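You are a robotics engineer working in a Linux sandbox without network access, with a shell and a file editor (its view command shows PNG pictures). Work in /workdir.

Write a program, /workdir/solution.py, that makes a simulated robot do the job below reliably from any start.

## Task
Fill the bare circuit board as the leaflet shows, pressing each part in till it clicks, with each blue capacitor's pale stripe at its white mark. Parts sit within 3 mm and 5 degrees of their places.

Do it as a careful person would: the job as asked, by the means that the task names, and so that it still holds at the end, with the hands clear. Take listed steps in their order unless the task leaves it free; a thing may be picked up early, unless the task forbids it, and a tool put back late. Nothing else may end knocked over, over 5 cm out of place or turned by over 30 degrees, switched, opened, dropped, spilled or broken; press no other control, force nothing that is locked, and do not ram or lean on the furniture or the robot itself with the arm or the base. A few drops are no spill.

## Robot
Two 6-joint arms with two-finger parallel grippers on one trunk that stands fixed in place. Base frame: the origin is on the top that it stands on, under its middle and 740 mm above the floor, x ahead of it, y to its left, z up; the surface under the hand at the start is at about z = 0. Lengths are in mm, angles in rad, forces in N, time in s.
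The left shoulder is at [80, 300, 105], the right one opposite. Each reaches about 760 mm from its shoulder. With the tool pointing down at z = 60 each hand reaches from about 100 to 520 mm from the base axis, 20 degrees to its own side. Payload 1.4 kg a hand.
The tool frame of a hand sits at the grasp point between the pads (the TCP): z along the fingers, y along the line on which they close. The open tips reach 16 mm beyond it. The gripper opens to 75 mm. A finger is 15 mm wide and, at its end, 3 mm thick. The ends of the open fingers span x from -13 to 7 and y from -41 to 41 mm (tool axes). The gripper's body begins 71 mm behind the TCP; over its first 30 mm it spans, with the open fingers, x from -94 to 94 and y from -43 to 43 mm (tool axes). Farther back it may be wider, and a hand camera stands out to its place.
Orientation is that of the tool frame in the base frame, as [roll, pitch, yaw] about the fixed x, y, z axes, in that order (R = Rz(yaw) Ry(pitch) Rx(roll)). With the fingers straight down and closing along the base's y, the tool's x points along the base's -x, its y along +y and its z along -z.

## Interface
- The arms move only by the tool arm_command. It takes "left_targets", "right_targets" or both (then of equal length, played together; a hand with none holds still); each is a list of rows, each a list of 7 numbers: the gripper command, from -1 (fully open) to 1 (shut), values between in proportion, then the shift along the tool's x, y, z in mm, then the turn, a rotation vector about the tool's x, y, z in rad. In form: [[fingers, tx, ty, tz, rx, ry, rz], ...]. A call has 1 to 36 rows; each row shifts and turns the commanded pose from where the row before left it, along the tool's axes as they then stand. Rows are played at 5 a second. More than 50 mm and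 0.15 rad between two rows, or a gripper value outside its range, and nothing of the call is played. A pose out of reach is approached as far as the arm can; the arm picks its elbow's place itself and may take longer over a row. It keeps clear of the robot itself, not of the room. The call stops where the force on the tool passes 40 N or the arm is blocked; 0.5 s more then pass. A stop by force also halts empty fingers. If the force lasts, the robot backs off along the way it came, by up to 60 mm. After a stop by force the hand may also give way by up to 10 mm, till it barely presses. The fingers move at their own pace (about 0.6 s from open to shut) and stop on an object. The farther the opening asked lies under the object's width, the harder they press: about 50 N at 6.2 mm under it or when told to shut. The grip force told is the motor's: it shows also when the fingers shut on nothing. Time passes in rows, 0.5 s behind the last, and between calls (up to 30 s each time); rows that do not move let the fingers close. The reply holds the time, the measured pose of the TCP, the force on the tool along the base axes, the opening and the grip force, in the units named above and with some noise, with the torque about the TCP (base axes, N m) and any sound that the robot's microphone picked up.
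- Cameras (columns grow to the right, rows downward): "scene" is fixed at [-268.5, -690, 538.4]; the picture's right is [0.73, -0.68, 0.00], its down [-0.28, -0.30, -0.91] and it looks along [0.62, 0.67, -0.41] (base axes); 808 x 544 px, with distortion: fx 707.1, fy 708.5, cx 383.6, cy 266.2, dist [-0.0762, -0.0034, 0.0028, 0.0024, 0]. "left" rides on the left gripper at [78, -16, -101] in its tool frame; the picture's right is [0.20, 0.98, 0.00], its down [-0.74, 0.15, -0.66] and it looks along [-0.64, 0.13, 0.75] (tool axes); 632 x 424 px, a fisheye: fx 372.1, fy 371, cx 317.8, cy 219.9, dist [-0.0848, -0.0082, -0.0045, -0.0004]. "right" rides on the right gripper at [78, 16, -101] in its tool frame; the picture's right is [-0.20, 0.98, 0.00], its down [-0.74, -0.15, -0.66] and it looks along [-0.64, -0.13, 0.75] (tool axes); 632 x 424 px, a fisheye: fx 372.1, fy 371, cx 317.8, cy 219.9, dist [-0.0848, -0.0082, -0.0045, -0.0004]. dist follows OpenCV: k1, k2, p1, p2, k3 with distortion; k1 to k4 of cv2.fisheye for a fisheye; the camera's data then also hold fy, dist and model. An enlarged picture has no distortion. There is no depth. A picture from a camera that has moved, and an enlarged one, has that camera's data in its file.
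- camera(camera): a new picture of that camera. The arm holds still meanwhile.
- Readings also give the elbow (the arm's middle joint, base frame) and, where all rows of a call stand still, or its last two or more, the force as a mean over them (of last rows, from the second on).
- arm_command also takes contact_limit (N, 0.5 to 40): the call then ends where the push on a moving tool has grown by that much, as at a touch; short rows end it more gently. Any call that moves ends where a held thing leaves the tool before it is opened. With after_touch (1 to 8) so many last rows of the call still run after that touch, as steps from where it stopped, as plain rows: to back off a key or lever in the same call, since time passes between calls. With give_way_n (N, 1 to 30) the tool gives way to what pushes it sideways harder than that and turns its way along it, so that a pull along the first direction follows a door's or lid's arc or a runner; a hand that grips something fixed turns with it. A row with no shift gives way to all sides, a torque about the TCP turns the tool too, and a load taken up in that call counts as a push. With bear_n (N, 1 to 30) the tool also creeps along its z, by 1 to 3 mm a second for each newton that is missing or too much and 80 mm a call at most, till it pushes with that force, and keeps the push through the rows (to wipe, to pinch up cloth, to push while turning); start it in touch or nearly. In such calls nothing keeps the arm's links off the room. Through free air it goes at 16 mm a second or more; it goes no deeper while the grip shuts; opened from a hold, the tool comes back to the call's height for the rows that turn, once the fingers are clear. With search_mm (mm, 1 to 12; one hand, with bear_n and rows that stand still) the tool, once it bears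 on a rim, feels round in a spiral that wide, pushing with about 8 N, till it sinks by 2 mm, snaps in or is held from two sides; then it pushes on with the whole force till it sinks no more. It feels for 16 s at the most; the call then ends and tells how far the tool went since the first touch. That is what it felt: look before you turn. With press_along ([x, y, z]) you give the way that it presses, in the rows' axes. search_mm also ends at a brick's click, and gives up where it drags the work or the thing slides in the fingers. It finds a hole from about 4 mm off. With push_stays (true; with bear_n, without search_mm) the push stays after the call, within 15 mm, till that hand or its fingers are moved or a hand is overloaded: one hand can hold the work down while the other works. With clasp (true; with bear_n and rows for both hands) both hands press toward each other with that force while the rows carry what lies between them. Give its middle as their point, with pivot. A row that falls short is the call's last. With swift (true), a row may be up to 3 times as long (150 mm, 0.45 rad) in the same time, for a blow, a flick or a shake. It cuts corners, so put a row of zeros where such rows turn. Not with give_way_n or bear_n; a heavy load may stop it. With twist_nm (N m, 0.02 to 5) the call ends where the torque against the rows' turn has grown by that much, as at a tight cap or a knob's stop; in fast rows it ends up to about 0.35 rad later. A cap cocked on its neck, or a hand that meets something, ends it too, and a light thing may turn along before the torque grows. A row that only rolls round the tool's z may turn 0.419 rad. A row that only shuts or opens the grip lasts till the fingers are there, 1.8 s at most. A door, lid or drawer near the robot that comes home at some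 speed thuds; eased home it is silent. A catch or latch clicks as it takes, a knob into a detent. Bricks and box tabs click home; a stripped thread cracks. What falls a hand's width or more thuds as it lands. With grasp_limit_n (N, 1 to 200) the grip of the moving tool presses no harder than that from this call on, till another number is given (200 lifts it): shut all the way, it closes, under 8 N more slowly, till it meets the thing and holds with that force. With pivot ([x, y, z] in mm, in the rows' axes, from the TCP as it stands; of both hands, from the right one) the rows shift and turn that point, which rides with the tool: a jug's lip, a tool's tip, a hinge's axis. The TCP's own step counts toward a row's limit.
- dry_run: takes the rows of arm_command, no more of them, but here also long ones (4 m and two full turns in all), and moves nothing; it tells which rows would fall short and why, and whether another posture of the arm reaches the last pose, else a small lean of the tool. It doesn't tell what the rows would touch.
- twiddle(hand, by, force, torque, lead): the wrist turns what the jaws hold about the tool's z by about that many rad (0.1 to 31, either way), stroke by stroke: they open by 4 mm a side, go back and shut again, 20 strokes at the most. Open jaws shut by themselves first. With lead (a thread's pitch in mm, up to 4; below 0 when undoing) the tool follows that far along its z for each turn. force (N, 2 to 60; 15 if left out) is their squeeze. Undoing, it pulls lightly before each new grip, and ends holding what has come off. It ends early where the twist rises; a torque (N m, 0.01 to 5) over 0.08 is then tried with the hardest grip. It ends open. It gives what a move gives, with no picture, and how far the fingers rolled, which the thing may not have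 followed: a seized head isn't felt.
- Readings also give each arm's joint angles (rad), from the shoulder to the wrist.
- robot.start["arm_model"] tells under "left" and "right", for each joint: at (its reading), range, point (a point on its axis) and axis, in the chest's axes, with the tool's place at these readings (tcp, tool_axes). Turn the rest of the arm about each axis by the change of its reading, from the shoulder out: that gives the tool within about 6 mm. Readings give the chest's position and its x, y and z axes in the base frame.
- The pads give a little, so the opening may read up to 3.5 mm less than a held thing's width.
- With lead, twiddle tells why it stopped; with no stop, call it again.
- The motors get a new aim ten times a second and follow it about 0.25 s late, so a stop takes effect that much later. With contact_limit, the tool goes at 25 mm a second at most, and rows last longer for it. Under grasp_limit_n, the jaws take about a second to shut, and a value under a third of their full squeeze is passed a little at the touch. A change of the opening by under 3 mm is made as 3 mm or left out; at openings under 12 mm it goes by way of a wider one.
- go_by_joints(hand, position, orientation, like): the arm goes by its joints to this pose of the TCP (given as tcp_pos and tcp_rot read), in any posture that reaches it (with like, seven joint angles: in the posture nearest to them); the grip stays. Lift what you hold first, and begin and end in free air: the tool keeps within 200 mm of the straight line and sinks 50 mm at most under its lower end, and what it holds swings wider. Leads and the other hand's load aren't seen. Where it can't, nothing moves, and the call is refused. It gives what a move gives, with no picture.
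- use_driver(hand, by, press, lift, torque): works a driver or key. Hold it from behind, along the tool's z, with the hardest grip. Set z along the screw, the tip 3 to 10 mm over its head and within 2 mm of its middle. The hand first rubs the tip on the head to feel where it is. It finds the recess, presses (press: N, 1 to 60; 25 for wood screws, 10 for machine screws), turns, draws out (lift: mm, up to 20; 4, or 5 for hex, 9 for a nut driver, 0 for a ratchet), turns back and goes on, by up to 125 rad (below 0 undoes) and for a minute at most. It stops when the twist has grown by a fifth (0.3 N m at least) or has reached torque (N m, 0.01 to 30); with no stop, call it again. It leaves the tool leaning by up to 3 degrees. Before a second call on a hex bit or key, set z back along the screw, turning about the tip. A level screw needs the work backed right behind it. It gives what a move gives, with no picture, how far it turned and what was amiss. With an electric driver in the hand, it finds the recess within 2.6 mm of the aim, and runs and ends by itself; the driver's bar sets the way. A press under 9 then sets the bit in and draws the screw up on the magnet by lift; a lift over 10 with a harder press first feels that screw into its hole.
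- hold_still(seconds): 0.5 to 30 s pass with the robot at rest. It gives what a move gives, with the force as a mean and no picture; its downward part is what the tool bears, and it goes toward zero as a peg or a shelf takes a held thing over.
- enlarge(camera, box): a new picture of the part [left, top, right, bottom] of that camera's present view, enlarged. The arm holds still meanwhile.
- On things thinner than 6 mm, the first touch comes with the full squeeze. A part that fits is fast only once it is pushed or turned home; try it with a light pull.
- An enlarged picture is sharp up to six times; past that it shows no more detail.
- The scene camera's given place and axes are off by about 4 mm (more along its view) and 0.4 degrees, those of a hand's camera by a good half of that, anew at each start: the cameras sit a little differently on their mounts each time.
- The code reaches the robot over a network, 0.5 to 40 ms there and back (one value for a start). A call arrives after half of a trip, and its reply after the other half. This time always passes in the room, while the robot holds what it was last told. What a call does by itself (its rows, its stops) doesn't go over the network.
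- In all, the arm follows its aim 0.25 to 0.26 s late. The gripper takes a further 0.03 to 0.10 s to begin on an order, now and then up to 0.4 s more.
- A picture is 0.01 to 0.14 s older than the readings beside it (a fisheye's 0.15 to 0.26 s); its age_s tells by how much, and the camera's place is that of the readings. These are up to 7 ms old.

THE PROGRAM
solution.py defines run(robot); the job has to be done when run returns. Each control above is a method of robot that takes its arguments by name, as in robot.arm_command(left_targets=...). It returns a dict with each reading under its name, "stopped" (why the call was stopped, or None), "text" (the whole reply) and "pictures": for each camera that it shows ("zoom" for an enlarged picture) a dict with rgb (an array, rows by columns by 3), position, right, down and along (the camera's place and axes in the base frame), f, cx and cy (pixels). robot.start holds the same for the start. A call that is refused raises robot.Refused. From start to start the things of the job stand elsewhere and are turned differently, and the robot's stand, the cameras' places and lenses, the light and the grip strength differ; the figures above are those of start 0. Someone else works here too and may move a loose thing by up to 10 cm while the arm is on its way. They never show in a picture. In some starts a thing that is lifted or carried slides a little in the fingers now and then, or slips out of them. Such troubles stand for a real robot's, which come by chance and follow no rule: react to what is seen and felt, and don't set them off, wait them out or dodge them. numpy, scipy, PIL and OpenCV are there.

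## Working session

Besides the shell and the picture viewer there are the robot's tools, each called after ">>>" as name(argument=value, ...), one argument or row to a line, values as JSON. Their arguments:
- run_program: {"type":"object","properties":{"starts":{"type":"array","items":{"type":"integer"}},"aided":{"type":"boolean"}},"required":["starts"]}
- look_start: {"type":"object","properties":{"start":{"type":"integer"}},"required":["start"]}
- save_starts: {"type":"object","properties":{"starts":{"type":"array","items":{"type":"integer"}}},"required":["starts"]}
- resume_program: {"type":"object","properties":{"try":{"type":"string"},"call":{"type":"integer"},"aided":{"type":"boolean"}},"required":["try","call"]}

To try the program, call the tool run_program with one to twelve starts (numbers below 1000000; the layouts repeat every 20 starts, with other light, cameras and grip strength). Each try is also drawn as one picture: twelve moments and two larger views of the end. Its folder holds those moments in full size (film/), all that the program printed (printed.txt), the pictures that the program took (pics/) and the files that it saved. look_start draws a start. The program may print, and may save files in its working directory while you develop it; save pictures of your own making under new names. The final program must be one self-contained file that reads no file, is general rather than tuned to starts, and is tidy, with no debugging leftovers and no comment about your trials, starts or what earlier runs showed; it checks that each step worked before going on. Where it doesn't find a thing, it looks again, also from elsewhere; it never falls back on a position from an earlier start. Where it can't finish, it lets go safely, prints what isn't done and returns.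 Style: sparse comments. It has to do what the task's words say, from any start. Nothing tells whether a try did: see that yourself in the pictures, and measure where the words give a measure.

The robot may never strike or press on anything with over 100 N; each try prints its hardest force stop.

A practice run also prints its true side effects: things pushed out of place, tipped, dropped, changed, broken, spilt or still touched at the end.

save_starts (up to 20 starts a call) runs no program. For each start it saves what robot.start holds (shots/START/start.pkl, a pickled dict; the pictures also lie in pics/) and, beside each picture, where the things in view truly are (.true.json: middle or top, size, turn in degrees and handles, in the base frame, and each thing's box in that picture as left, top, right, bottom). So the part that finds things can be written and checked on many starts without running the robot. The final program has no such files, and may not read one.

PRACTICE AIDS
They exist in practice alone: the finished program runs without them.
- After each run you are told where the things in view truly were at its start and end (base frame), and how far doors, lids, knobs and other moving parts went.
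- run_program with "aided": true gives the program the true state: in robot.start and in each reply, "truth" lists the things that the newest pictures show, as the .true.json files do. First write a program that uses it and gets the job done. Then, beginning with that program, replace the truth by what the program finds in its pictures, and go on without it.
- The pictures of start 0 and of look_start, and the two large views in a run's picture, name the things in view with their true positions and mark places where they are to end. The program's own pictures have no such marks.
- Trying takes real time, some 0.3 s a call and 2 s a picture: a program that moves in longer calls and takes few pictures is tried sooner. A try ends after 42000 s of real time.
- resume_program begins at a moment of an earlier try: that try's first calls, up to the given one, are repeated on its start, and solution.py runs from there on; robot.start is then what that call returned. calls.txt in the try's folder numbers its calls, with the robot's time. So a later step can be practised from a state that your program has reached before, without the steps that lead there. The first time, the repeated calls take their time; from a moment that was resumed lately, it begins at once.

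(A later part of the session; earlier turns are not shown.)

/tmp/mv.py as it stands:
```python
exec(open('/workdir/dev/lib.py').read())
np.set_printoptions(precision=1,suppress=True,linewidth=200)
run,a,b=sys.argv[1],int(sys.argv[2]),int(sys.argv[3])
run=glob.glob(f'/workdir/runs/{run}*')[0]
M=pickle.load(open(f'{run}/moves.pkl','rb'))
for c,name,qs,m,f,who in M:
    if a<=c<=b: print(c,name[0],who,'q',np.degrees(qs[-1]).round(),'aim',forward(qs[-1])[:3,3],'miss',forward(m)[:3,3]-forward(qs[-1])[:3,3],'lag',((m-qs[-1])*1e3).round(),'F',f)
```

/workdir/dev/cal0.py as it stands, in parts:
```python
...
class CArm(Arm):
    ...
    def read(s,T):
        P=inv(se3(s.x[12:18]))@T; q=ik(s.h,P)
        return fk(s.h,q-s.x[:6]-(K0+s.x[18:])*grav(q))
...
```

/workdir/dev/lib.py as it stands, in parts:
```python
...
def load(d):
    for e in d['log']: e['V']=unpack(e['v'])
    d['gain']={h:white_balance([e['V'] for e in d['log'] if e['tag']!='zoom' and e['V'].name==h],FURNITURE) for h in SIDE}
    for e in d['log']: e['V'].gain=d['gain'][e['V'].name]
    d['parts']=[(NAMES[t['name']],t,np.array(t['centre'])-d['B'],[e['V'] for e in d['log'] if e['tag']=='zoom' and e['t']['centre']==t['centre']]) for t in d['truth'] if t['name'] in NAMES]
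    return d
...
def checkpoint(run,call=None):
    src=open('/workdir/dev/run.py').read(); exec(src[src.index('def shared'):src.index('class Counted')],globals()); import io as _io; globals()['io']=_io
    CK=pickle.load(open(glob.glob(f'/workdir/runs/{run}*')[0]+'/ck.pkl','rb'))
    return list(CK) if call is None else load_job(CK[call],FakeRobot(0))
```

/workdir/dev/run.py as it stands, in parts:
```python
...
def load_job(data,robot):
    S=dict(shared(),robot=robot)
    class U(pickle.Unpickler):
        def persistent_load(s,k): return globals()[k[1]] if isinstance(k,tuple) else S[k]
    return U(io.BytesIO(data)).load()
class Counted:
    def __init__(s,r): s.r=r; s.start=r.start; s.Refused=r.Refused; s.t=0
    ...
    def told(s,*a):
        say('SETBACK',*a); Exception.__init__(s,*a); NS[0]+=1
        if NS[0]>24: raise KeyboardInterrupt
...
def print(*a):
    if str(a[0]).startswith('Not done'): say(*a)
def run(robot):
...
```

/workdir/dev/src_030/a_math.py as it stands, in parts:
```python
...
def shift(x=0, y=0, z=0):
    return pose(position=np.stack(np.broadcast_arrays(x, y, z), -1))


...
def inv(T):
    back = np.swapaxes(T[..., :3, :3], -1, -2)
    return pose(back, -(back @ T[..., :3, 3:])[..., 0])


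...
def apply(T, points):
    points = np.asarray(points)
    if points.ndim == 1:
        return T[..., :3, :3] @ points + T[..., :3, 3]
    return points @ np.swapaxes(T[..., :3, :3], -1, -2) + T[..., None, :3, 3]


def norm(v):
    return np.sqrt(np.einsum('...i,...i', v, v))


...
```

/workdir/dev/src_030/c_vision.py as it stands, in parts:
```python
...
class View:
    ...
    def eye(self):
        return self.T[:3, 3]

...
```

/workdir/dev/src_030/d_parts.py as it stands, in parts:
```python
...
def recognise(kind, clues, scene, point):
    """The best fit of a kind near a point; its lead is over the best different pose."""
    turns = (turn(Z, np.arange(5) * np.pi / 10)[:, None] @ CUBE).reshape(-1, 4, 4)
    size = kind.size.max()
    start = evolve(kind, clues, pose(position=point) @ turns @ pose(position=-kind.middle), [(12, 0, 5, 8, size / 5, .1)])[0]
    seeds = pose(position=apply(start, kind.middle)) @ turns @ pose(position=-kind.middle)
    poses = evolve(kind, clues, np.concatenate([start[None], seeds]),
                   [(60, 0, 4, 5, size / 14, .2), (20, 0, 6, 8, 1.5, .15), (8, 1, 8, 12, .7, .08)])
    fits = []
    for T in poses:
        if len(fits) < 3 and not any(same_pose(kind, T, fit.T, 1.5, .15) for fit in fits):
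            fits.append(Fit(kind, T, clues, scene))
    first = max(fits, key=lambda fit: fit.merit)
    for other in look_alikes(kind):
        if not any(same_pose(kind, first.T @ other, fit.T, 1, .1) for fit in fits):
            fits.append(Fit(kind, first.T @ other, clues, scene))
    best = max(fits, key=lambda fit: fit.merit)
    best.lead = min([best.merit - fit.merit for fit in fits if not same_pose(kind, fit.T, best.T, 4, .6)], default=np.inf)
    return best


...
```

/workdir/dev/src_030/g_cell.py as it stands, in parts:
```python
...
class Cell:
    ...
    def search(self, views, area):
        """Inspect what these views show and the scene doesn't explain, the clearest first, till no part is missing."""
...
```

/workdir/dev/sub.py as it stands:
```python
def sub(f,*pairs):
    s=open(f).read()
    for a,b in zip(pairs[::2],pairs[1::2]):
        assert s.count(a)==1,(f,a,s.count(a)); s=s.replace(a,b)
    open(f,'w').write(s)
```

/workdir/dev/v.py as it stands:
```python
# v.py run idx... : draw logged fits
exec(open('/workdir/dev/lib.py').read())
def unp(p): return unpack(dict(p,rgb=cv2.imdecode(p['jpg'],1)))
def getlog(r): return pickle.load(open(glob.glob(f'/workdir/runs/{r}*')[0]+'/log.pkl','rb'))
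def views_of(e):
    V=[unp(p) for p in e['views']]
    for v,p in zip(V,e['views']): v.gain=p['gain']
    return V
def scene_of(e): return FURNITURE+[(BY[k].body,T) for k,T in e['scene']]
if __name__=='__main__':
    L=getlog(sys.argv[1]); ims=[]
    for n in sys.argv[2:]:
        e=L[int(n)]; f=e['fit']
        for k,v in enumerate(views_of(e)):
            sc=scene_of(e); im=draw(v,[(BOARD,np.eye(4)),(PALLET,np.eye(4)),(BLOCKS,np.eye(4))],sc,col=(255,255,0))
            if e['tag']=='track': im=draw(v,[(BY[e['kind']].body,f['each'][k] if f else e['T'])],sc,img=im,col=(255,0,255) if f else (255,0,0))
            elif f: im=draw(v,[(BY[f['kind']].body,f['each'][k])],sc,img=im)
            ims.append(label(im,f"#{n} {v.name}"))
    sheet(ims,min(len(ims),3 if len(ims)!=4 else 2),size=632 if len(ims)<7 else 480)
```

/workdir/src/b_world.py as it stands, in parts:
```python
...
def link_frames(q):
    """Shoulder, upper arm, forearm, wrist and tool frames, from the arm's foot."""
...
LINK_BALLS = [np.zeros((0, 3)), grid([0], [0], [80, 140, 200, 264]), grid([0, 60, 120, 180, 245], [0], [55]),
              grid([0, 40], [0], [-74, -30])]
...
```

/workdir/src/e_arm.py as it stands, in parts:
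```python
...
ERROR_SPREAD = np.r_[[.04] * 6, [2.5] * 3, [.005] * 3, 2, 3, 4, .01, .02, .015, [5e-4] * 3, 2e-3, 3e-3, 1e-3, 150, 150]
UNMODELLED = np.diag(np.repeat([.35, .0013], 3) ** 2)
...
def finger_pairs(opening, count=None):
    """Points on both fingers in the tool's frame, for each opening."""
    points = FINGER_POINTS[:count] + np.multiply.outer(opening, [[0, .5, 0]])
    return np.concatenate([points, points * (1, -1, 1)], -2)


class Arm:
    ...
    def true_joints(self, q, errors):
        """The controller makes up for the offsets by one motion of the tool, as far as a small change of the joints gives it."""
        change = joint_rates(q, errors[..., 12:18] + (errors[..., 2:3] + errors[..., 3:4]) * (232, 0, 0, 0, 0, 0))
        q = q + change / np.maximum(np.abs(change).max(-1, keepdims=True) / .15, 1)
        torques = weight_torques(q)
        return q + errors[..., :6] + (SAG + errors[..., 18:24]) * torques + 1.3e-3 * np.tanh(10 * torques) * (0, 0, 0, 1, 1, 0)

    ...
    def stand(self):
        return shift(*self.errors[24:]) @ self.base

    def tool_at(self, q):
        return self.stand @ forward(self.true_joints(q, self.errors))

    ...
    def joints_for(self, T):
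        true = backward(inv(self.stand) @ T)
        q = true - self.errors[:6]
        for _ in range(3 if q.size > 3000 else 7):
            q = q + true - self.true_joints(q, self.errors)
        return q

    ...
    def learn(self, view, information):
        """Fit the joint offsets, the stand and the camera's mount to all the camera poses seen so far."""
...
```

```bash
cd /workdir && cat > /tmp/ed.py <<'EOF'
exec(open('dev/sub.py').read())
sub('src/e_arm.py','range(3 if q.size > 3000 else 7)','range(5)')
sub('dev/run.py','''    return U(io.BytesIO(data)).load()
''','''    job=U(io.BytesIO(data)).load(); job.__dict__.setdefault('mishaps',[])
    for a in job.arms:
        if len(a.errors)==24 and a.sightings:
            class V: pass
            S=a.sightings; a.errors=0*ERROR_SPREAD; a.base=shift(-380)@a.foot
            for n in (2,4,8,len(S),len(S)):
                a.sightings=S[:n-1]; v=V(); v.q,v.T,W=S[n-1]; a.learn(v,W@np.linalg.inv(np.eye(6)-UNMODELLED@W))
    return job
''')
EOF
python /tmp/ed.py; cat dev/balk.py; sed -n '/^FINGER = /,$p' src/b_world.py; grep -h "out of reach" runs/0{26,27,28,29,30}_*/trace.txt | grep -v "row 1 " | sed 's/hand out of reach, approached as far as the arm can//' | cut -c1-150
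```

```text
__name__='x'; exec(open('/workdir/dev/v.py').read())
for r,call in (('026_start46',216),('026_start47',782)):
    M=pickle.load(open(f'/workdir/runs/{r}/moves.pkl','rb')); cks=checkpoint(r)
    job=checkpoint(r,max(c for c in cks if c<call)); arm=[a for a in job.arms if a.load][0]; w=arm.other
    for a in job.arms: a.q=[m for m in M if m[0]<=call and m[1]==a.name][-1][3]
    push=pressing(arm.q,apply(arm.load.grip,feet(arm.load.kind).mean(0)))
    print(r,arm.name,arm.q,w.q,push*1e3,arm.tool[:3,3],w.tool[:3,3])
    for F in (0,6,9,12,15,18,24,36):
        q=arm.q+F*push; B=arm.bodies(q)
        print(F,arm.tool_at(q)[:3,3].round(),[round(float(w.gap(w.q[None],[b],150)[0])) for b in B], round(float(w.body_gap(w.q[None],B,150)[0])), round(float(arm.body_gap(q[None],w.bodies(),150)[0])))
FINGER = Body([Solid([(x, y, z) for z, back, thickness in pair for x in (back, 6.5) for y in (0, thickness)], 'robot')
               for pair in zip(FINGER_SECTIONS, FINGER_SECTIONS[1:])])
FINGERS = {1: FINGER, -1: Body([Solid(s.corners * [1, -1, 1], 'robot') for s in FINGER.solids])}
FINGER_POINTS = finger_points()
RAILS = Body([box((-99, 8), 98, (-92, -70), 'robot')])
LINKS = [Body([box(84, 84, (-105, 45), 'robot')]), Body([box(80, 84, (0, 305), 'robot')]),
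         Body([box((-42, 285), 76, (0, 100), 'robot')]), Body([box((-42, 78), 76, (-108, 40), 'robot')])]
LINK_BALLS = [np.zeros((0, 3)), grid([0], [0], [80, 140, 200, 264]), grid([0, 60, 120, 180, 245], [0], [55]),
              grid([0, 40], [0], [-74, -30])]


def palm(camera):
    """The gripper's body with its camera, as solids and as balls."""
    lens = camera[:3, 3] - 10 * camera[:3, 2]
    strut = np.linspace((-16, lens[Y] / 2, -122), lens + (0, 0, -8), 7)
    body = Body([*RAILS.solids, lathe([(31, -170), (31, -90)], 'robot', shift(-44), 10),
                 Solid(np.concatenate([grid(*[(-7, 7)] * 3) + end for end in strut[[0, -1]]]), 'robot'),
                 Solid(apply(camera, grid((-17, 17), (-17, 17), (-30, -1))), 'robot')])
    balls = [(*p, 13) for p in grid(np.linspace(-89, -2, 6), np.linspace(-39, 39, 5), [-81])]
    balls += [(-44, 0, z, 34) for z in (-105, -135)] + [(*p, 10) for p in strut] + [(*lens, 25)]
    return body, np.array(balls)
218    ! right None ['right : row 5 (row 5: the arm would meet the other arm; short by 3.0 mm and 0.0 rad)']
265    ! right None ['right : row 2 (row 2: the arm would meet the other arm; short by 3.0 mm and 0.0 rad)']
787    ! left None ['left : row 4 (row 4: the arm would meet the other arm; short by 5.0 mm and 0.017 rad)']
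792    ! left None ['left : row 3 (row 3: the arm would meet the other arm; short by 5.0 mm and 0.017 rad)']
797    ! left None ['left : row 3 (row 3: the arm would meet the other arm; short by 5.0 mm and 0.017 rad)']
802    ! left None ['left : row 3 (row 3: the arm would meet the other arm; short by 4.0 mm and 0.017 rad)']
807    ! left None ['left : row 3 (row 3: the arm would meet the other arm; short by 6.0 mm and 0.017 rad)']
812    ! left None ['left : row 3 (row 3: the arm would meet the other arm; short by 5.0 mm and 0.017 rad)']
817    ! left None ['left : row 3 (row 3: the arm would meet the other arm; short by 5.0 mm and 0.017 rad)']
822    ! left None ['left : row 2 (row 2: the arm would meet the other arm; short by 4.0 mm and 0.017 rad)']
827    ! left None ['left : row 3 (row 3: the arm would meet the other arm; short by 4.0 mm and 0.017 rad)']
832    ! left None ['left : row 2 (row 2: the arm would meet the other arm; short by 4.0 mm and 0.017 rad)']
837    ! left None ['left : row 3 (row 3: the arm would meet the other arm; short by 5.0 mm and 0.017 rad)']
416    ! right None ['right : row 8 (row 8: the arm would meet the other arm; short by 24.0 mm and 0.105 rad)']
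452    ! right None ['right : row 10 (row 10: the arm would meet the other arm; short by 20.0 mm and 0.087 rad)']
477    ! right None ['right : row 9 (row 9: the arm would meet the other arm; short by 22.0 mm and 0.087 rad)']
689    ! right None ['right : row 13 (row 13: the arm would meet the other arm; short by 4.0 mm and 0.017 rad)']
715    ! right None ['right : row 6 (row 6: the arm would meet the other arm; short by 5.0 mm and 0.017 rad)']
839    ! left None ['left : row 5 (row 5: the arm would meet the other arm; short by 3.0 mm and 0.017 rad)']
303    ! left None ['left : row 14 (row 14: the arm would meet the other arm; short by 18.0 mm and 0.07 rad)']
599    ! left None ['left : row 18 (row 18: the arm would meet the other arm; short by 19.0 mm and 0.105 rad)']
1584    ! left None ['left : row 8 (row 8: the arm would meet the other arm; short by 19.0 mm and 0.0 rad)']
1587    ! right None ['right : row 2 (row 2: the arm would meet the other arm; short by 3.0 mm and 0.0 rad)']
```

```bash
cd /workdir && cat > dev/balk2.py <<'EOF'
__name__='x'; exec(open('/workdir/dev/v.py').read())
import copy,re
np.set_printoptions(precision=0,suppress=True,linewidth=220)
NAMES=['base','upper','fore','wrist','f1','f2','palm']
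def points(a,q,w):
    frames=link_frames(a.true_joints(q,a.errors)); out={}
    for n,T,p in zip(NAMES,frames,LINK_BALLS):
        if len(p): out[n]=(apply(a.stand@T,p),52)
    T=a.stand@frames[-1]; out['fing']=(apply(T,finger_pairs(w)),0); P=a.palm_balls
    out['rails']=(apply(T,P[:30,:3]),P[:30,3]); out['motor']=(apply(T,P[30:32,:3]),P[30:32,3]); out['cam']=(apply(T,P[32:,:3]),P[32:,3])
    return out
def pairs(a,qa,b,qb):
    A,B=points(a,qa[None],20),points(b,qb[None],20); out={}
    for n,(p,r) in A.items():
        for m,(s,t) in B.items(): out[n,m]=(norm(p[0][:,None]-s[0])-np.reshape(r,(-1,1))-np.reshape(t,(1,-1))).min()
    return out
R=[]
for d in sorted(glob.glob('runs/02[6-9]_*')+glob.glob('runs/030_*')):
    r=d.split('/')[-1]
    if not os.path.exists(d+'/moves.pkl'): continue
    try: job=checkpoint(r,checkpoint(r)[-1] if r!='030_start100' else 520)
    except Exception as e: print(r,e); continue
    M=pickle.load(open(d+'/moves.pkl','rb')); arms={a.name:a for a in job.arms}; told={}
    for n,a in arms.items(): t=told[n]=copy.copy(a); t.errors=0*a.errors; t.base=a.foot
    balks={int(l.split()[0]):l.split()[2] for l in open(d+'/trace.txt') if 'would meet the other' in l}
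    cur={}
    for k,(c,n,qs,m,f,who) in enumerate(M):
        o='left' if n=='right' else 'right'; cur[n]=m
        if o in cur and (k==0 or True):
            R.append((r,c,n,who,0,pairs(arms[n],qs[-1],arms[o],cur[o]),pairs(told[n],qs[-1],told[o],cur[o]))) if norm(arms[n].tool_at(qs[-1])[:3,3]-arms[o].tool_at(cur[o])[:3,3])<300 and who!='set_opening' else 0
        nxt=M[k+1][0] if k+1<len(M) else 1e9
        for bc,bn in balks.items():
            if c<bc<nxt+1 and len(cur)==2:
                later=[x for x in M if x[0]>bc and x[1]==bn]
                bo='left' if bn=='right' else 'right'
                if later and later[0][5]=='set_opening': q=later[0][3]; R.append((r,bc,bn,'balk',1,pairs(arms[bn],q,arms[bo],cur[bo]),pairs(told[bn],q,told[bo],cur[bo])))
pickle.dump(R,open('/tmp/balks.pkl','wb'))
best=lambda P:' '.join(f'{a}-{b}:{g:.0f}' for (a,b),g in sorted(P.items(),key=lambda x:x[1]) if not(a=='fing' and b=='fing'))[:60]
for r,c,n,who,b,T,S in R:
    if b: print(r[4:],c,n[0],'TRUE',best(T),'| TOLD',best(S))
K=['upper','fore','wrist','motor','rails','cam','fing']
for i,nm in ((5,'true'),(6,'told')):
    print(nm,K)
    for a in K: print(a.ljust(6),np.array([min(min(x[i][a,b],x[i][b,a]) for x in R if not x[4]) for b in K]))
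EOF
python dev/balk2.py
```

```text
true ['upper', 'fore', 'wrist', 'motor', 'rails', 'cam', 'fing']
upper  [284.  85.  32.  87.  54.  49.  53.]
fore   [85. 68. 24. 65. 33. 63. 30.]
wrist  [32. 24. 47. 41.  5. 24.  9.]
motor  [87. 65. 41. 72. 42. 33.  8.]
rails  [ 54.  33.   5.  42.  25.   0. -11.]
cam    [49. 63. 24. 33.  0.  5. -6.]
fing   [ 53.  30.   9.   8. -11.  -6.   0.]
told ['upper', 'fore', 'wrist', 'motor', 'rails', 'cam', 'fing']
upper  [282.  75.  32.  92.  65.  44.  63.]
fore   [75. 58. 12. 59. 27. 54. 35.]
wrist  [32. 12. 40. 38.  2. 26.  7.]
motor  [92. 59. 38. 69. 36. 13.  2.]
rails  [ 65.  27.   2.  36.  19. -10. -11.]
cam    [ 44.  54.  26.  13. -10.   8.  -3.]
fing   [ 63.  35.   7.   2. -11.  -3.   0.]
```

```bash
cd /workdir && sed -n '85,93p;277,283p;934,975p' runs/030_start100/trace.txt | cut -c1-170; python /tmp/mv.py 030_start100 1558 1590 | cut -c1-150; python /tmp/mv.py 030_start100 299 305 | cut -c1-150
```

```text
298    fit #34 e0.69 c0.01 [-0.6  0.5  0.1  0.3  0.4  0.3]
299 plan white header 0.7 r 0.5 0s
299  insert t=676
302    sight #35 right [ 0.1 -0.2  0.5 -0.1  0.   0. ] [ 0.  -0.2  0.4]
303    ! left None ['left hand out of reach, approached as far as the arm can: row 14 (row 14: the arm would meet the other arm; short by 18.0 mm and 0.07 rad)']
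303 SETBACK the left arm could not reach
305    reset left False [ 2.1 -6.5  4.6  0.  -5.5 -6.1]
306    sight #36 left [ 0.  -0.  -0.3 -0.  -0.  -0.2] [ 0.  -0.1 -0.3]
309    fit #37 e0.75 c0.22 [ 0.1  0.1 -0.2  0.1 -0.1 -0. ] [ 0.   0.1 -0.2  0.1 -0.1 -0. ]
595  insert t=1216
598    sight #92 right [-0. -0.  0.  0.  0.  0.] [-0. -0.  0.]
599    ! left None ['left hand out of reach, approached as far as the arm can: row 18 (row 18: the arm would meet the other arm; short by 19.0 mm and 0.105 rad)']
599 SETBACK the left arm could not reach
601    reset left False [ 1.  -0.2  1.3 -1.9  5.5 -3.1]
602    sight #93 left [-0. -0.  0.  0.  0.  0.] [-0. -0.  0.]
605    fit #94 e0.64 c0.09 [-0.3 -0.4  0.8  0.7 -0.4 -1.3] [ 0.1 -2.3  2.3  0.9 -0.6 -1.6]
1557    fit #325 e0.51 c0.25 [-0.  -0.8  0.9  0.3  0.4  0.4] [ 1.5  0.4 -0.4  0.4  0.2  0.6]
1557   peck [3.1 0.9 1.4] [3.2 0.9 1.5] [-0.2 -1.6  0.3]  2 
1560    fit #326 e0.55 c0.19 [ 0.2  0.1 -1.1  3.6  0.8  0.3] [ 0.8  1.2 -1.7  3.7  0.8  0.5]
1560   peck [-4.4 -0.2  4.1] [-4.5 -0.2  2.6] [ 3.3  2.1 -0.2]  2 
1563    fit #327 e0.57 c0.21 [-0.2  0.3  0.1 -3.1 -0.6 -0.4] [ 1.8  0.6 -1.8 -3.  -0.7 -0.3]
1563   peck [-0.2 -0.8  2. ] [-0.4 -0.7  3.1] [-2.3  0.2 -0.5] IN 2 
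1564    press [  0.  -27.5  -8.9  -0.  -17.    1.1] [ 1.3 -0.4  7.1] [ -5.3 -63.8  36.2]
1565    press [ -0.  -46.5 -23.8   2.5 -32.1   2.3] [ 0.6  0.8 10.5] [ -5.6 -63.6  34.9]
1566    ! left None ['left hand out of reach, approached as far as the arm can: row 1 (row 1: the arm would meet the other arm; short by 28.0 mm and 0.07 rad)']
1566 SETBACK the left arm could not reach
1567    ! left None ['left hand out of reach, approached as far as the arm can: row 1 (row 1: the arm would meet the other arm; short by 25.0 mm and 0.0 rad)']
1567 SETBACK the left arm could not reach
1569    reset left False [ 9.   1.5 -1.3  2.  -9.  -3.6]
1570    press [  0.5 -66.7 -41.2   7.5 -47.5   3.3] [ 1.3  0.8 17.1] [ -5.6 -63.2  34.4]
1571    press [  2.5 -81.8 -59.4  13.2 -61.7   4.3] [ 0.9 -1.3 19.4] [ -6.2 -62.5  33.4]
1572    press [   2.5 -101.3  -69.2   18.9  -75.2    5.4] [ 1.1 -0.2 23.3] [ -7.7 -63.2  31.3]
1573    press [   2.4 -113.3  -81.    27.2  -86.6    8.2] [ 2.7  1.  28.8] [ -8.2 -63.7  28.2]
1574    press [   2.3 -130.9  -93.7   41.4  -98.8    8.5] [ 0.3 -1.6 31.9] [ -8.7 -64.1  26.1]
1575    press [  0.  -16.7 -16.9  14.1 -15.9   0.1] [1.3 1.2 4.4] [ -4.7 -64.5  35.6]
1577    sight #328 left [-0.  0. -0.  0.  0.  0.] [-0.  0. -0.]
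1579    fit #329 e0.58 c0.15 [-0.   0.2  0.   1.2 -0.1  0.1] [-0.  -0.2  0.5  1.1 -0.2  0.1]
1579   peck [-0.2  0.   1.6] [-0.3  0.   2.2] [-1.2 -0.2 -0.2] IN 2 
1580    width right 19.2 19.7
1581    width right 0.0 13.2
1582    press [  0.  -24.2 -15.8   4.  -21.9   1.4] [-0.5  0.2  5.1] [ -1.3 -63.   35. ]
1583    press [  0.  -45.6 -28.2   4.5 -42.4   4.7] [ 1.7  0.4 12.5] [ -1.3 -63.1  34. ]
1584    ! left None ['left hand out of reach, approached as far as the arm can: row 8 (row 8: the arm would meet the other arm; short by 19.0 mm and 0.0 rad)']
1584 SETBACK the left arm could not reach
1585    ! left None ['left hand out of reach, approached as far as the arm can: row 1 (row 1: the arm would meet the other arm; short by 26.0 mm and 0.0 rad)']
1585 SETBACK the left arm could not reach
1586    ! left None ['left hand out of reach, approached as far as the arm can: row 1 (row 1: the arm would meet the other arm; short by 23.0 mm and 0.0 rad)']
1586 SETBACK the left arm could not reach
1586 SETBACK the left arm has no free way
1587    ! right None ['right hand out of reach, approached as far as the arm can: row 2 (row 2: the arm would meet the other arm; short by 3.0 mm and 0.0 rad)']
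1587 SETBACK the right arm could not reach
1558 r peck q [37. 19. 98. 62.  1. 54.] aim [283.8 171.6 -51.5] miss [0.3 2.  3.4] lag [  4. -15.   5.  -8.   1.   3.] F [0.7 1.  2.5]
1561 r peck q [38. 20. 97. 62. -2. 53.] aim [286.2 172.7 -50.9] miss [0.3 3.2 2.6] lag [ 5. -8. -1. -4.  5.  4.] F [0.5 1.8 1.2]
1564 r press q [38. 21. 98. 61. -0. 53.] aim [281.  176.6 -60.3] miss [ 4.8  0.8 11.2] lag [  2. -28.  -9.  -0. -18.   2.] F [ 1.3 -0.4  7.1]
1565 r press q [38. 22. 99. 61.  1. 53.] aim [274.9 175.4 -71.2] miss [10.9  2.1 20.9] lag [  1. -47. -24.   2. -33.   3.] F [ 0.6  0.8 10.5]
1568 l follow q [ 7. -3. 83. 57.  0.  0.] aim [365.3  44.  157.5] miss [-2.1  2.5 -2.4] lag [ 12.  -6.  13.  -2. -12.  -9.] F [ 1.2  0.5 -0.1]
1570 r press q [ 38.  23. 100.  60.   2.  53.] aim [268.7 174.  -81.9] miss [16.9  4.2 31.1] lag [  3. -67. -41.   7. -48.   3.] F [ 1.3  0.8 17.1]
1571 r press q [ 38.  25. 101.  60.   3.  53.] aim [262.1 172.3 -91.5] miss [22.8  6.6 39.6] lag [  5. -82. -60.  13. -62.   5.] F [ 0.9 -1.3 19.4]
1572 r press q [ 38.  26. 102.  60.   4.  53.] aim [ 256.   170.8 -101.4] miss [27.8  6.9 47.3] lag [   3. -102.  -69.   19.  -76.    6.] F [ 1.1 -0.2
1573 r press q [ 38.  27. 103.  59.   4.  52.] aim [ 251.1  169.5 -110.5] miss [32.6  7.2 53.2] lag [   1. -114.  -81.   27.  -87.    9.] F [ 2.7  1. 
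1574 r press q [ 38.  28. 104.  58.   5.  52.] aim [ 246.5  168.5 -120.6] miss [36.4  8.2 61.1] lag [   2. -131.  -94.   42.  -99.    8.] F [ 0.3 -1.6
1575 r press q [38. 20. 99. 60. -1. 53.] aim [282.8 176.8 -59.7] miss [ 3.5  0.  10.1] lag [  2. -17. -17.  14. -16.   1.] F [1.3 1.2 4.4]
1576 l follow q [-79.  13. 105.  25.  42.  -3.] aim [ 189.3 -376.7   14.8] miss [-0.3 -0.6 -0.6] lag [ 0.  5. -8.  9. -5. -3.] F [ 0.8 -0.7  0.3]
1580 r set_opening q [38. 20. 99. 60. -1. 53.] aim [282.8 176.8 -59.7] miss [4.4 0.5 9. ] lag [  3. -17. -12.   4. -19.  -0.] F [1.  0.6 2. ]
1581 r set_opening q [38. 20. 99. 60. -1. 53.] aim [282.8 176.8 -59.7] miss [ 6.5  0.9 10. ] lag [  2. -21. -11.  -4. -24.   3.] F [0.5 0.  4.7]
1582 r press q [38. 21. 99. 60. -1. 53.] aim [283.3 176.8 -62.3] miss [ 6.2  1.1 12.3] lag [  2. -24. -16.   4. -22.   2.] F [-0.5  0.2  5.1]
1583 r press q [ 38.  22. 100.  59.   0.  53.] aim [276.9 176.2 -73.2] miss [12.6  1.6 22.3] lag [  2. -46. -28.   4. -43.   5.] F [ 1.7  0.4 12.5]
299 l follow q [ 7. -3. 83. 57.  0.  0.] aim [365.3  44.  157.5] miss [ 0.4 -1.2 -4.6] lag [  2.  14.  -5.  12. -12.   2.] F [-0.6 -0.2 -1. ]
300 r follow q [56. 34. 65. 76.  2. 35.] aim [241.9 326.1  -1.7] miss [-0.2  0.  -0.5] lag [  4.  -6.  12. -11. -10.  -7.] F [-0.6 -0.7 -1.2]
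301 r follow q [56. 34. 72. 69.  2. 35.] aim [241.5 326.6 -33.7] miss [0.4 0.5 1.6] lag [ 2. -1. -4.  1. -8. -6.] F [0.8 0.6 0.5]
304 l follow q [-77. -28. 149.  19.  45.  90.] aim [ 150.2 -253.4   -8. ] miss [-2.9 -0.7  1.9] lag [-15. -12.   5.  -0.   8.   7.] F [0.3 0.3 0.1]
```

```bash
cd /workdir && cat > dev/balk3.py <<'EOF'
exec(open('/workdir/dev/balk2.py').read().split('R=[]')[0])
def best(P,n=4):
    hand=('fing','rails','cam','motor')
    return ' '.join(f'{a}-{b}:{g:.0f}' for (a,b),g in sorted([x for x in P.items() if not(x[0][0] in hand and x[0][1] in hand)],key=lambda x:x[1])[:n])
for d in sorted(glob.glob('runs/02[6-9]_*')+glob.glob('runs/030_*')):
    r=d.split('/')[-1]
    balks=[(int(l.split()[0]),l.split()[2],int(re.search(r'row (\d+)',l)[1])) for l in open(d+'/trace.txt') if 'would meet the other' in l]
    if not balks or not os.path.exists(d+'/moves.pkl'): continue
    job=checkpoint(r,checkpoint(r)[-1] if r!='030_start100' else 520)
    M=pickle.load(open(d+'/moves.pkl','rb')); arms={a.name:a for a in job.arms}; told={}
    for n,a in arms.items(): t=told[n]=copy.copy(a); t.errors=0*a.errors; t.base=a.foot
    last=-99
    for c,n,row in balks:
        if c-last<6 and r!='030_start100': last=c; continue
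        last=c; o='left' if n=='right' else 'right'
        before=[m for m in M if m[0]<c and m[1]==n][-1]; after=([m for m in M if m[0]>c and m[1]==n]+[before])[0]; other=[m for m in M if m[0]<c and m[1]==o][-1]
        q=before[2][-1] if row<6 else after[2][0]
        print(r[4:],c,n[0],row,before[5],other[5],'| TOLD meas',best(pairs(told[n],q,told[o],other[3]),3),'| cmd',best(pairs(told[n],q,told[o],other[2][-1]),2),'| TRUE',best(pairs(arms[n],q,arms[o],other[3]),3))
EOF
python dev/balk3.py
```

```text
start46 218 r 5 press follow | TOLD meas wrist-rails:6 wrist-fing:23 wrist-cam:32 | cmd wrist-rails:5 wrist-fing:22 | TRUE wrist-rails:9 wrist-fing:22 wrist-cam:35
start46 224 r 1 press follow | TOLD meas wrist-rails:6 wrist-fing:22 wrist-cam:32 | cmd wrist-rails:6 wrist-fing:22 | TRUE wrist-rails:9 wrist-fing:22 wrist-cam:36
start46 230 r 1 press follow | TOLD meas wrist-rails:2 wrist-fing:19 wrist-cam:31 | cmd wrist-rails:2 wrist-fing:19 | TRUE wrist-rails:5 wrist-fing:19 wrist-cam:34
start46 236 r 1 press follow | TOLD meas wrist-rails:5 wrist-fing:22 wrist-cam:33 | cmd wrist-rails:5 wrist-fing:21 | TRUE wrist-rails:8 wrist-fing:21 wrist-cam:36
start46 242 r 1 press follow | TOLD meas wrist-rails:4 wrist-fing:21 wrist-cam:32 | cmd wrist-rails:4 wrist-fing:20 | TRUE wrist-rails:7 wrist-fing:20 wrist-cam:36
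start46 248 r 1 press follow | TOLD meas wrist-rails:7 wrist-fing:23 wrist-cam:35 | cmd wrist-rails:6 wrist-fing:23 | TRUE wrist-rails:10 wrist-fing:23 wrist-cam:38
start46 254 r 1 press follow | TOLD meas wrist-rails:4 wrist-fing:20 wrist-cam:33 | cmd wrist-rails:3 wrist-fing:20 | TRUE wrist-rails:7 wrist-fing:20 wrist-cam:37
start46 260 r 1 press follow | TOLD meas wrist-rails:4 wrist-fing:20 wrist-cam:34 | cmd wrist-rails:3 wrist-fing:20 | TRUE wrist-rails:7 wrist-fing:20 wrist-cam:37
start47 787 l 4 press follow | TOLD meas wrist-rails:6 wrist-fing:17 wrist-cam:28 | cmd wrist-rails:6 wrist-fing:17 | TRUE wrist-rails:7 wrist-fing:16 wrist-cam:39
start29 416 r 8 follow set_opening | TOLD meas fing-fore:8 fing-wrist:14 rails-fore:83 | cmd fing-fore:9 fing-wrist:15 | TRUE fing-fore:23 fing-wrist:29 rails-fore:93
start29 452 r 10 follow follow | TOLD meas fing-fore:15 fing-wrist:25 rails-fore:27 | cmd fing-fore:14 fing-wrist:23 | TRUE fing-fore:31 rails-fore:38 fing-wrist:39
start29 477 r 9 follow set_opening | TOLD meas fing-fore:18 fing-wrist:29 rails-fore:54 | cmd fing-fore:18 fing-wrist:30 | TRUE fing-fore:35 fing-wrist:47 rails-fore:67
start29 689 r 13 follow follow | TOLD meas fing-wrist:12 fing-fore:15 cam-fore:85 | cmd fing-wrist:12 fing-fore:15 | TRUE fing-fore:23 fing-wrist:27 cam-fore:93
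start29 715 r 6 follow set_opening | TOLD meas fing-wrist:26 fing-fore:29 rails-fore:106 | cmd fing-wrist:27 fing-fore:29 | TRUE fing-fore:41 fing-wrist:42 rails-fore:116
start46 839 l 5 press follow | TOLD meas fore-wrist:30 upper-wrist:32 upper-cam:44 | cmd fore-wrist:30 upper-wrist:32 | TRUE fore-wrist:37 upper-wrist:37 upper-cam:49
start100 303 l 14 follow follow | TOLD meas fing-wrist:6 fing-fore:12 cam-fore:77 | cmd fing-wrist:7 fing-fore:12 | TRUE fing-fore:21 fing-wrist:27 cam-fore:94
start100 599 l 18 follow follow | TOLD meas fing-wrist:4 fing-fore:8 rails-wrist:85 | cmd fing-wrist:4 fing-fore:8 | TRUE fing-fore:22 fing-wrist:24 rails-wrist:101
start100 1566 l 1 follow press | TOLD meas wrist-fore:15 rails-wrist:38 fing-wrist:45 | cmd wrist-fore:13 wrist-upper:39 | TRUE wrist-fore:27 wrist-upper:39 rails-wrist:54
start100 1567 l 1 follow press | TOLD meas wrist-fore:15 rails-wrist:38 fing-wrist:45 | cmd wrist-fore:13 wrist-upper:39 | TRUE wrist-fore:27 wrist-upper:39 rails-wrist:54
start100 1584 l 8 follow press | TOLD meas rails-wrist:273 cam-wrist:289 wrist-wrist:290 | cmd rails-wrist:276 cam-wrist:290 | TRUE rails-wrist:279 fing-wrist:297 wrist-wrist:298
start100 1585 l 1 follow press | TOLD meas rails-fore:38 wrist-fore:44 fing-wrist:51 | cmd rails-fore:29 wrist-fore:41 | TRUE wrist-upper:47 rails-fore:48 wrist-fore:57
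start100 1586 l 1 follow press | TOLD meas rails-fore:38 wrist-fore:44 fing-wrist:51 | cmd rails-fore:29 wrist-fore:41 | TRUE wrist-upper:47 rails-fore:48 wrist-fore:57
start100 1587 r 2 press follow | TOLD meas fore-rails:29 fore-wrist:41 fore-fing:43 | cmd fore-rails:29 fore-wrist:41 | TRUE upper-wrist:41 fore-rails:42 fore-wrist:52
```

```bash
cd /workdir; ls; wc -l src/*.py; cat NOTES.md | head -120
```

```text
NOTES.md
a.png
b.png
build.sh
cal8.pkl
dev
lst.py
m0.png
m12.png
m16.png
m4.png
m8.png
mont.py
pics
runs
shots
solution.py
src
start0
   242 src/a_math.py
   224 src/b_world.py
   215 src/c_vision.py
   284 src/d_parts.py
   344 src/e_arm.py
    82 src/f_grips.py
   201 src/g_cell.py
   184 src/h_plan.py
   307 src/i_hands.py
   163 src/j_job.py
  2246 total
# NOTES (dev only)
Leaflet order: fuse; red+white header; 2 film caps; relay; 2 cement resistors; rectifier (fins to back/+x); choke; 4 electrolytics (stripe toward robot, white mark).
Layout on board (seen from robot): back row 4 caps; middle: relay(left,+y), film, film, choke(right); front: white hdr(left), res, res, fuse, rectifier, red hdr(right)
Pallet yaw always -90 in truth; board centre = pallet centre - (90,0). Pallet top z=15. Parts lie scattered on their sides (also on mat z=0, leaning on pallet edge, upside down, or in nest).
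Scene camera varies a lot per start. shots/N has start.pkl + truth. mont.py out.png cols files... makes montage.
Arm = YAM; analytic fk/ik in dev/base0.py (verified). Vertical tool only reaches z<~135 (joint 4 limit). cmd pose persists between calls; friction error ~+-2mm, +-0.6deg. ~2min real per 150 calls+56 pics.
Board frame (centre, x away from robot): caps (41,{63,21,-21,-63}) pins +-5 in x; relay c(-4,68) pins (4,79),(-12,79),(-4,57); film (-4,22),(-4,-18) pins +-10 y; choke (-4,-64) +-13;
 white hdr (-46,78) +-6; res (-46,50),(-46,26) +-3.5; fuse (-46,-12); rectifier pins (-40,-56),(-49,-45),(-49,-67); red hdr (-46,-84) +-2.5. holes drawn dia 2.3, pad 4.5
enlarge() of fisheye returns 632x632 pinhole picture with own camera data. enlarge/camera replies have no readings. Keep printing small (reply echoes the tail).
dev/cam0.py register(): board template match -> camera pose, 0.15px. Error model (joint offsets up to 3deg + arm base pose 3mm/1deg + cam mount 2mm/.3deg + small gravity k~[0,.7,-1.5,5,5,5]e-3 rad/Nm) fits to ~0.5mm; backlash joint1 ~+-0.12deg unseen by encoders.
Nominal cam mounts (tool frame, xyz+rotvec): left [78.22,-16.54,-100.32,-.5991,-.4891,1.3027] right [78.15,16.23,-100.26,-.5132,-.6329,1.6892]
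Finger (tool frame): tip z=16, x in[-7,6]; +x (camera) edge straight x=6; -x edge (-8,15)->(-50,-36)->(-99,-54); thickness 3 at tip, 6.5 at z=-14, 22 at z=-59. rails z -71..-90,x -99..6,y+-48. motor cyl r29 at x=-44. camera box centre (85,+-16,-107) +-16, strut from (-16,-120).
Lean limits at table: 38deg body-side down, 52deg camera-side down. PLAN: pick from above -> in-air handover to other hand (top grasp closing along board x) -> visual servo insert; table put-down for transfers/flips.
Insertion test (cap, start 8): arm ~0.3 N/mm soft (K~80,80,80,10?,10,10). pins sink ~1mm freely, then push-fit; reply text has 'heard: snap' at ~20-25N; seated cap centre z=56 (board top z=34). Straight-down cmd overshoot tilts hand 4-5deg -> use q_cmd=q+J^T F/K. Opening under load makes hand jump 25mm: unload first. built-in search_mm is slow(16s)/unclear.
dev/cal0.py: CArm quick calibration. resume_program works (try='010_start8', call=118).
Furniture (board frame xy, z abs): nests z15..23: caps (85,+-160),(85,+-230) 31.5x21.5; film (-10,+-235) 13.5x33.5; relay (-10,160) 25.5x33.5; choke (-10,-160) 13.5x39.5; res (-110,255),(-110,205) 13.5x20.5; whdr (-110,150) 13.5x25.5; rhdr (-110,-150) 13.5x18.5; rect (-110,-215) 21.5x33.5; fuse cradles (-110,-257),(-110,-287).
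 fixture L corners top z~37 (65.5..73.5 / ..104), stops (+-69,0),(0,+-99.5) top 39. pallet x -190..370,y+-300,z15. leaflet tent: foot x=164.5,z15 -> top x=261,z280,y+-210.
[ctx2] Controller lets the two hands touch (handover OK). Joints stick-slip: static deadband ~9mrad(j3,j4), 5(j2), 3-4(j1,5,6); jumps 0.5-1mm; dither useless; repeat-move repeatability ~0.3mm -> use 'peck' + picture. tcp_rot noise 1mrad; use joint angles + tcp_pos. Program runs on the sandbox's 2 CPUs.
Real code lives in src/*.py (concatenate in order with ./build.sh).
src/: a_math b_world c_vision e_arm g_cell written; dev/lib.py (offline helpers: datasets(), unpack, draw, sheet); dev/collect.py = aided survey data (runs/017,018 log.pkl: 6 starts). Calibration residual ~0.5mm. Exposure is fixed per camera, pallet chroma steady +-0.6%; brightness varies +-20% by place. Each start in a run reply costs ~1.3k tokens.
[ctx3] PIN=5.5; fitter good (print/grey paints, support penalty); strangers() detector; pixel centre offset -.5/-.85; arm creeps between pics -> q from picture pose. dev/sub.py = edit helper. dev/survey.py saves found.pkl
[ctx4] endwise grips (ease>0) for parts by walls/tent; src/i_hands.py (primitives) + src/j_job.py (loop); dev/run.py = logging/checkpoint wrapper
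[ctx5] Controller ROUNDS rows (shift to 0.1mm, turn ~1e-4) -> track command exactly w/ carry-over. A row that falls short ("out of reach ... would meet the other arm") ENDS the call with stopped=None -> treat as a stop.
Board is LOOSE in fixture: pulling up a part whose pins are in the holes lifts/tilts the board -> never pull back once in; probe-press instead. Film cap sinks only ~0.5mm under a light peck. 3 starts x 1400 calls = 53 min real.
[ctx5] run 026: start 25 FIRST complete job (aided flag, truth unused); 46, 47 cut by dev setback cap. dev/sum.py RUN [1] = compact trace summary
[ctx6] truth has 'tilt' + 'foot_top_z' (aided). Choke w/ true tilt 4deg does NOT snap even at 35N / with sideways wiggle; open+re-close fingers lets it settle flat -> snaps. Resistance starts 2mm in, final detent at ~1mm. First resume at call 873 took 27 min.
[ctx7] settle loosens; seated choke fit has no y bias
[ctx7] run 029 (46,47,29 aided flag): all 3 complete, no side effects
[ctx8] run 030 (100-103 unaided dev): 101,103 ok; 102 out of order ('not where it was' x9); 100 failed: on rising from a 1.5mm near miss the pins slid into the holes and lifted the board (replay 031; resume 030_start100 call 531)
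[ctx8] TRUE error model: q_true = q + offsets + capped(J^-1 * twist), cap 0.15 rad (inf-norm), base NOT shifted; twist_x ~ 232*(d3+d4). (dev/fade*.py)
```

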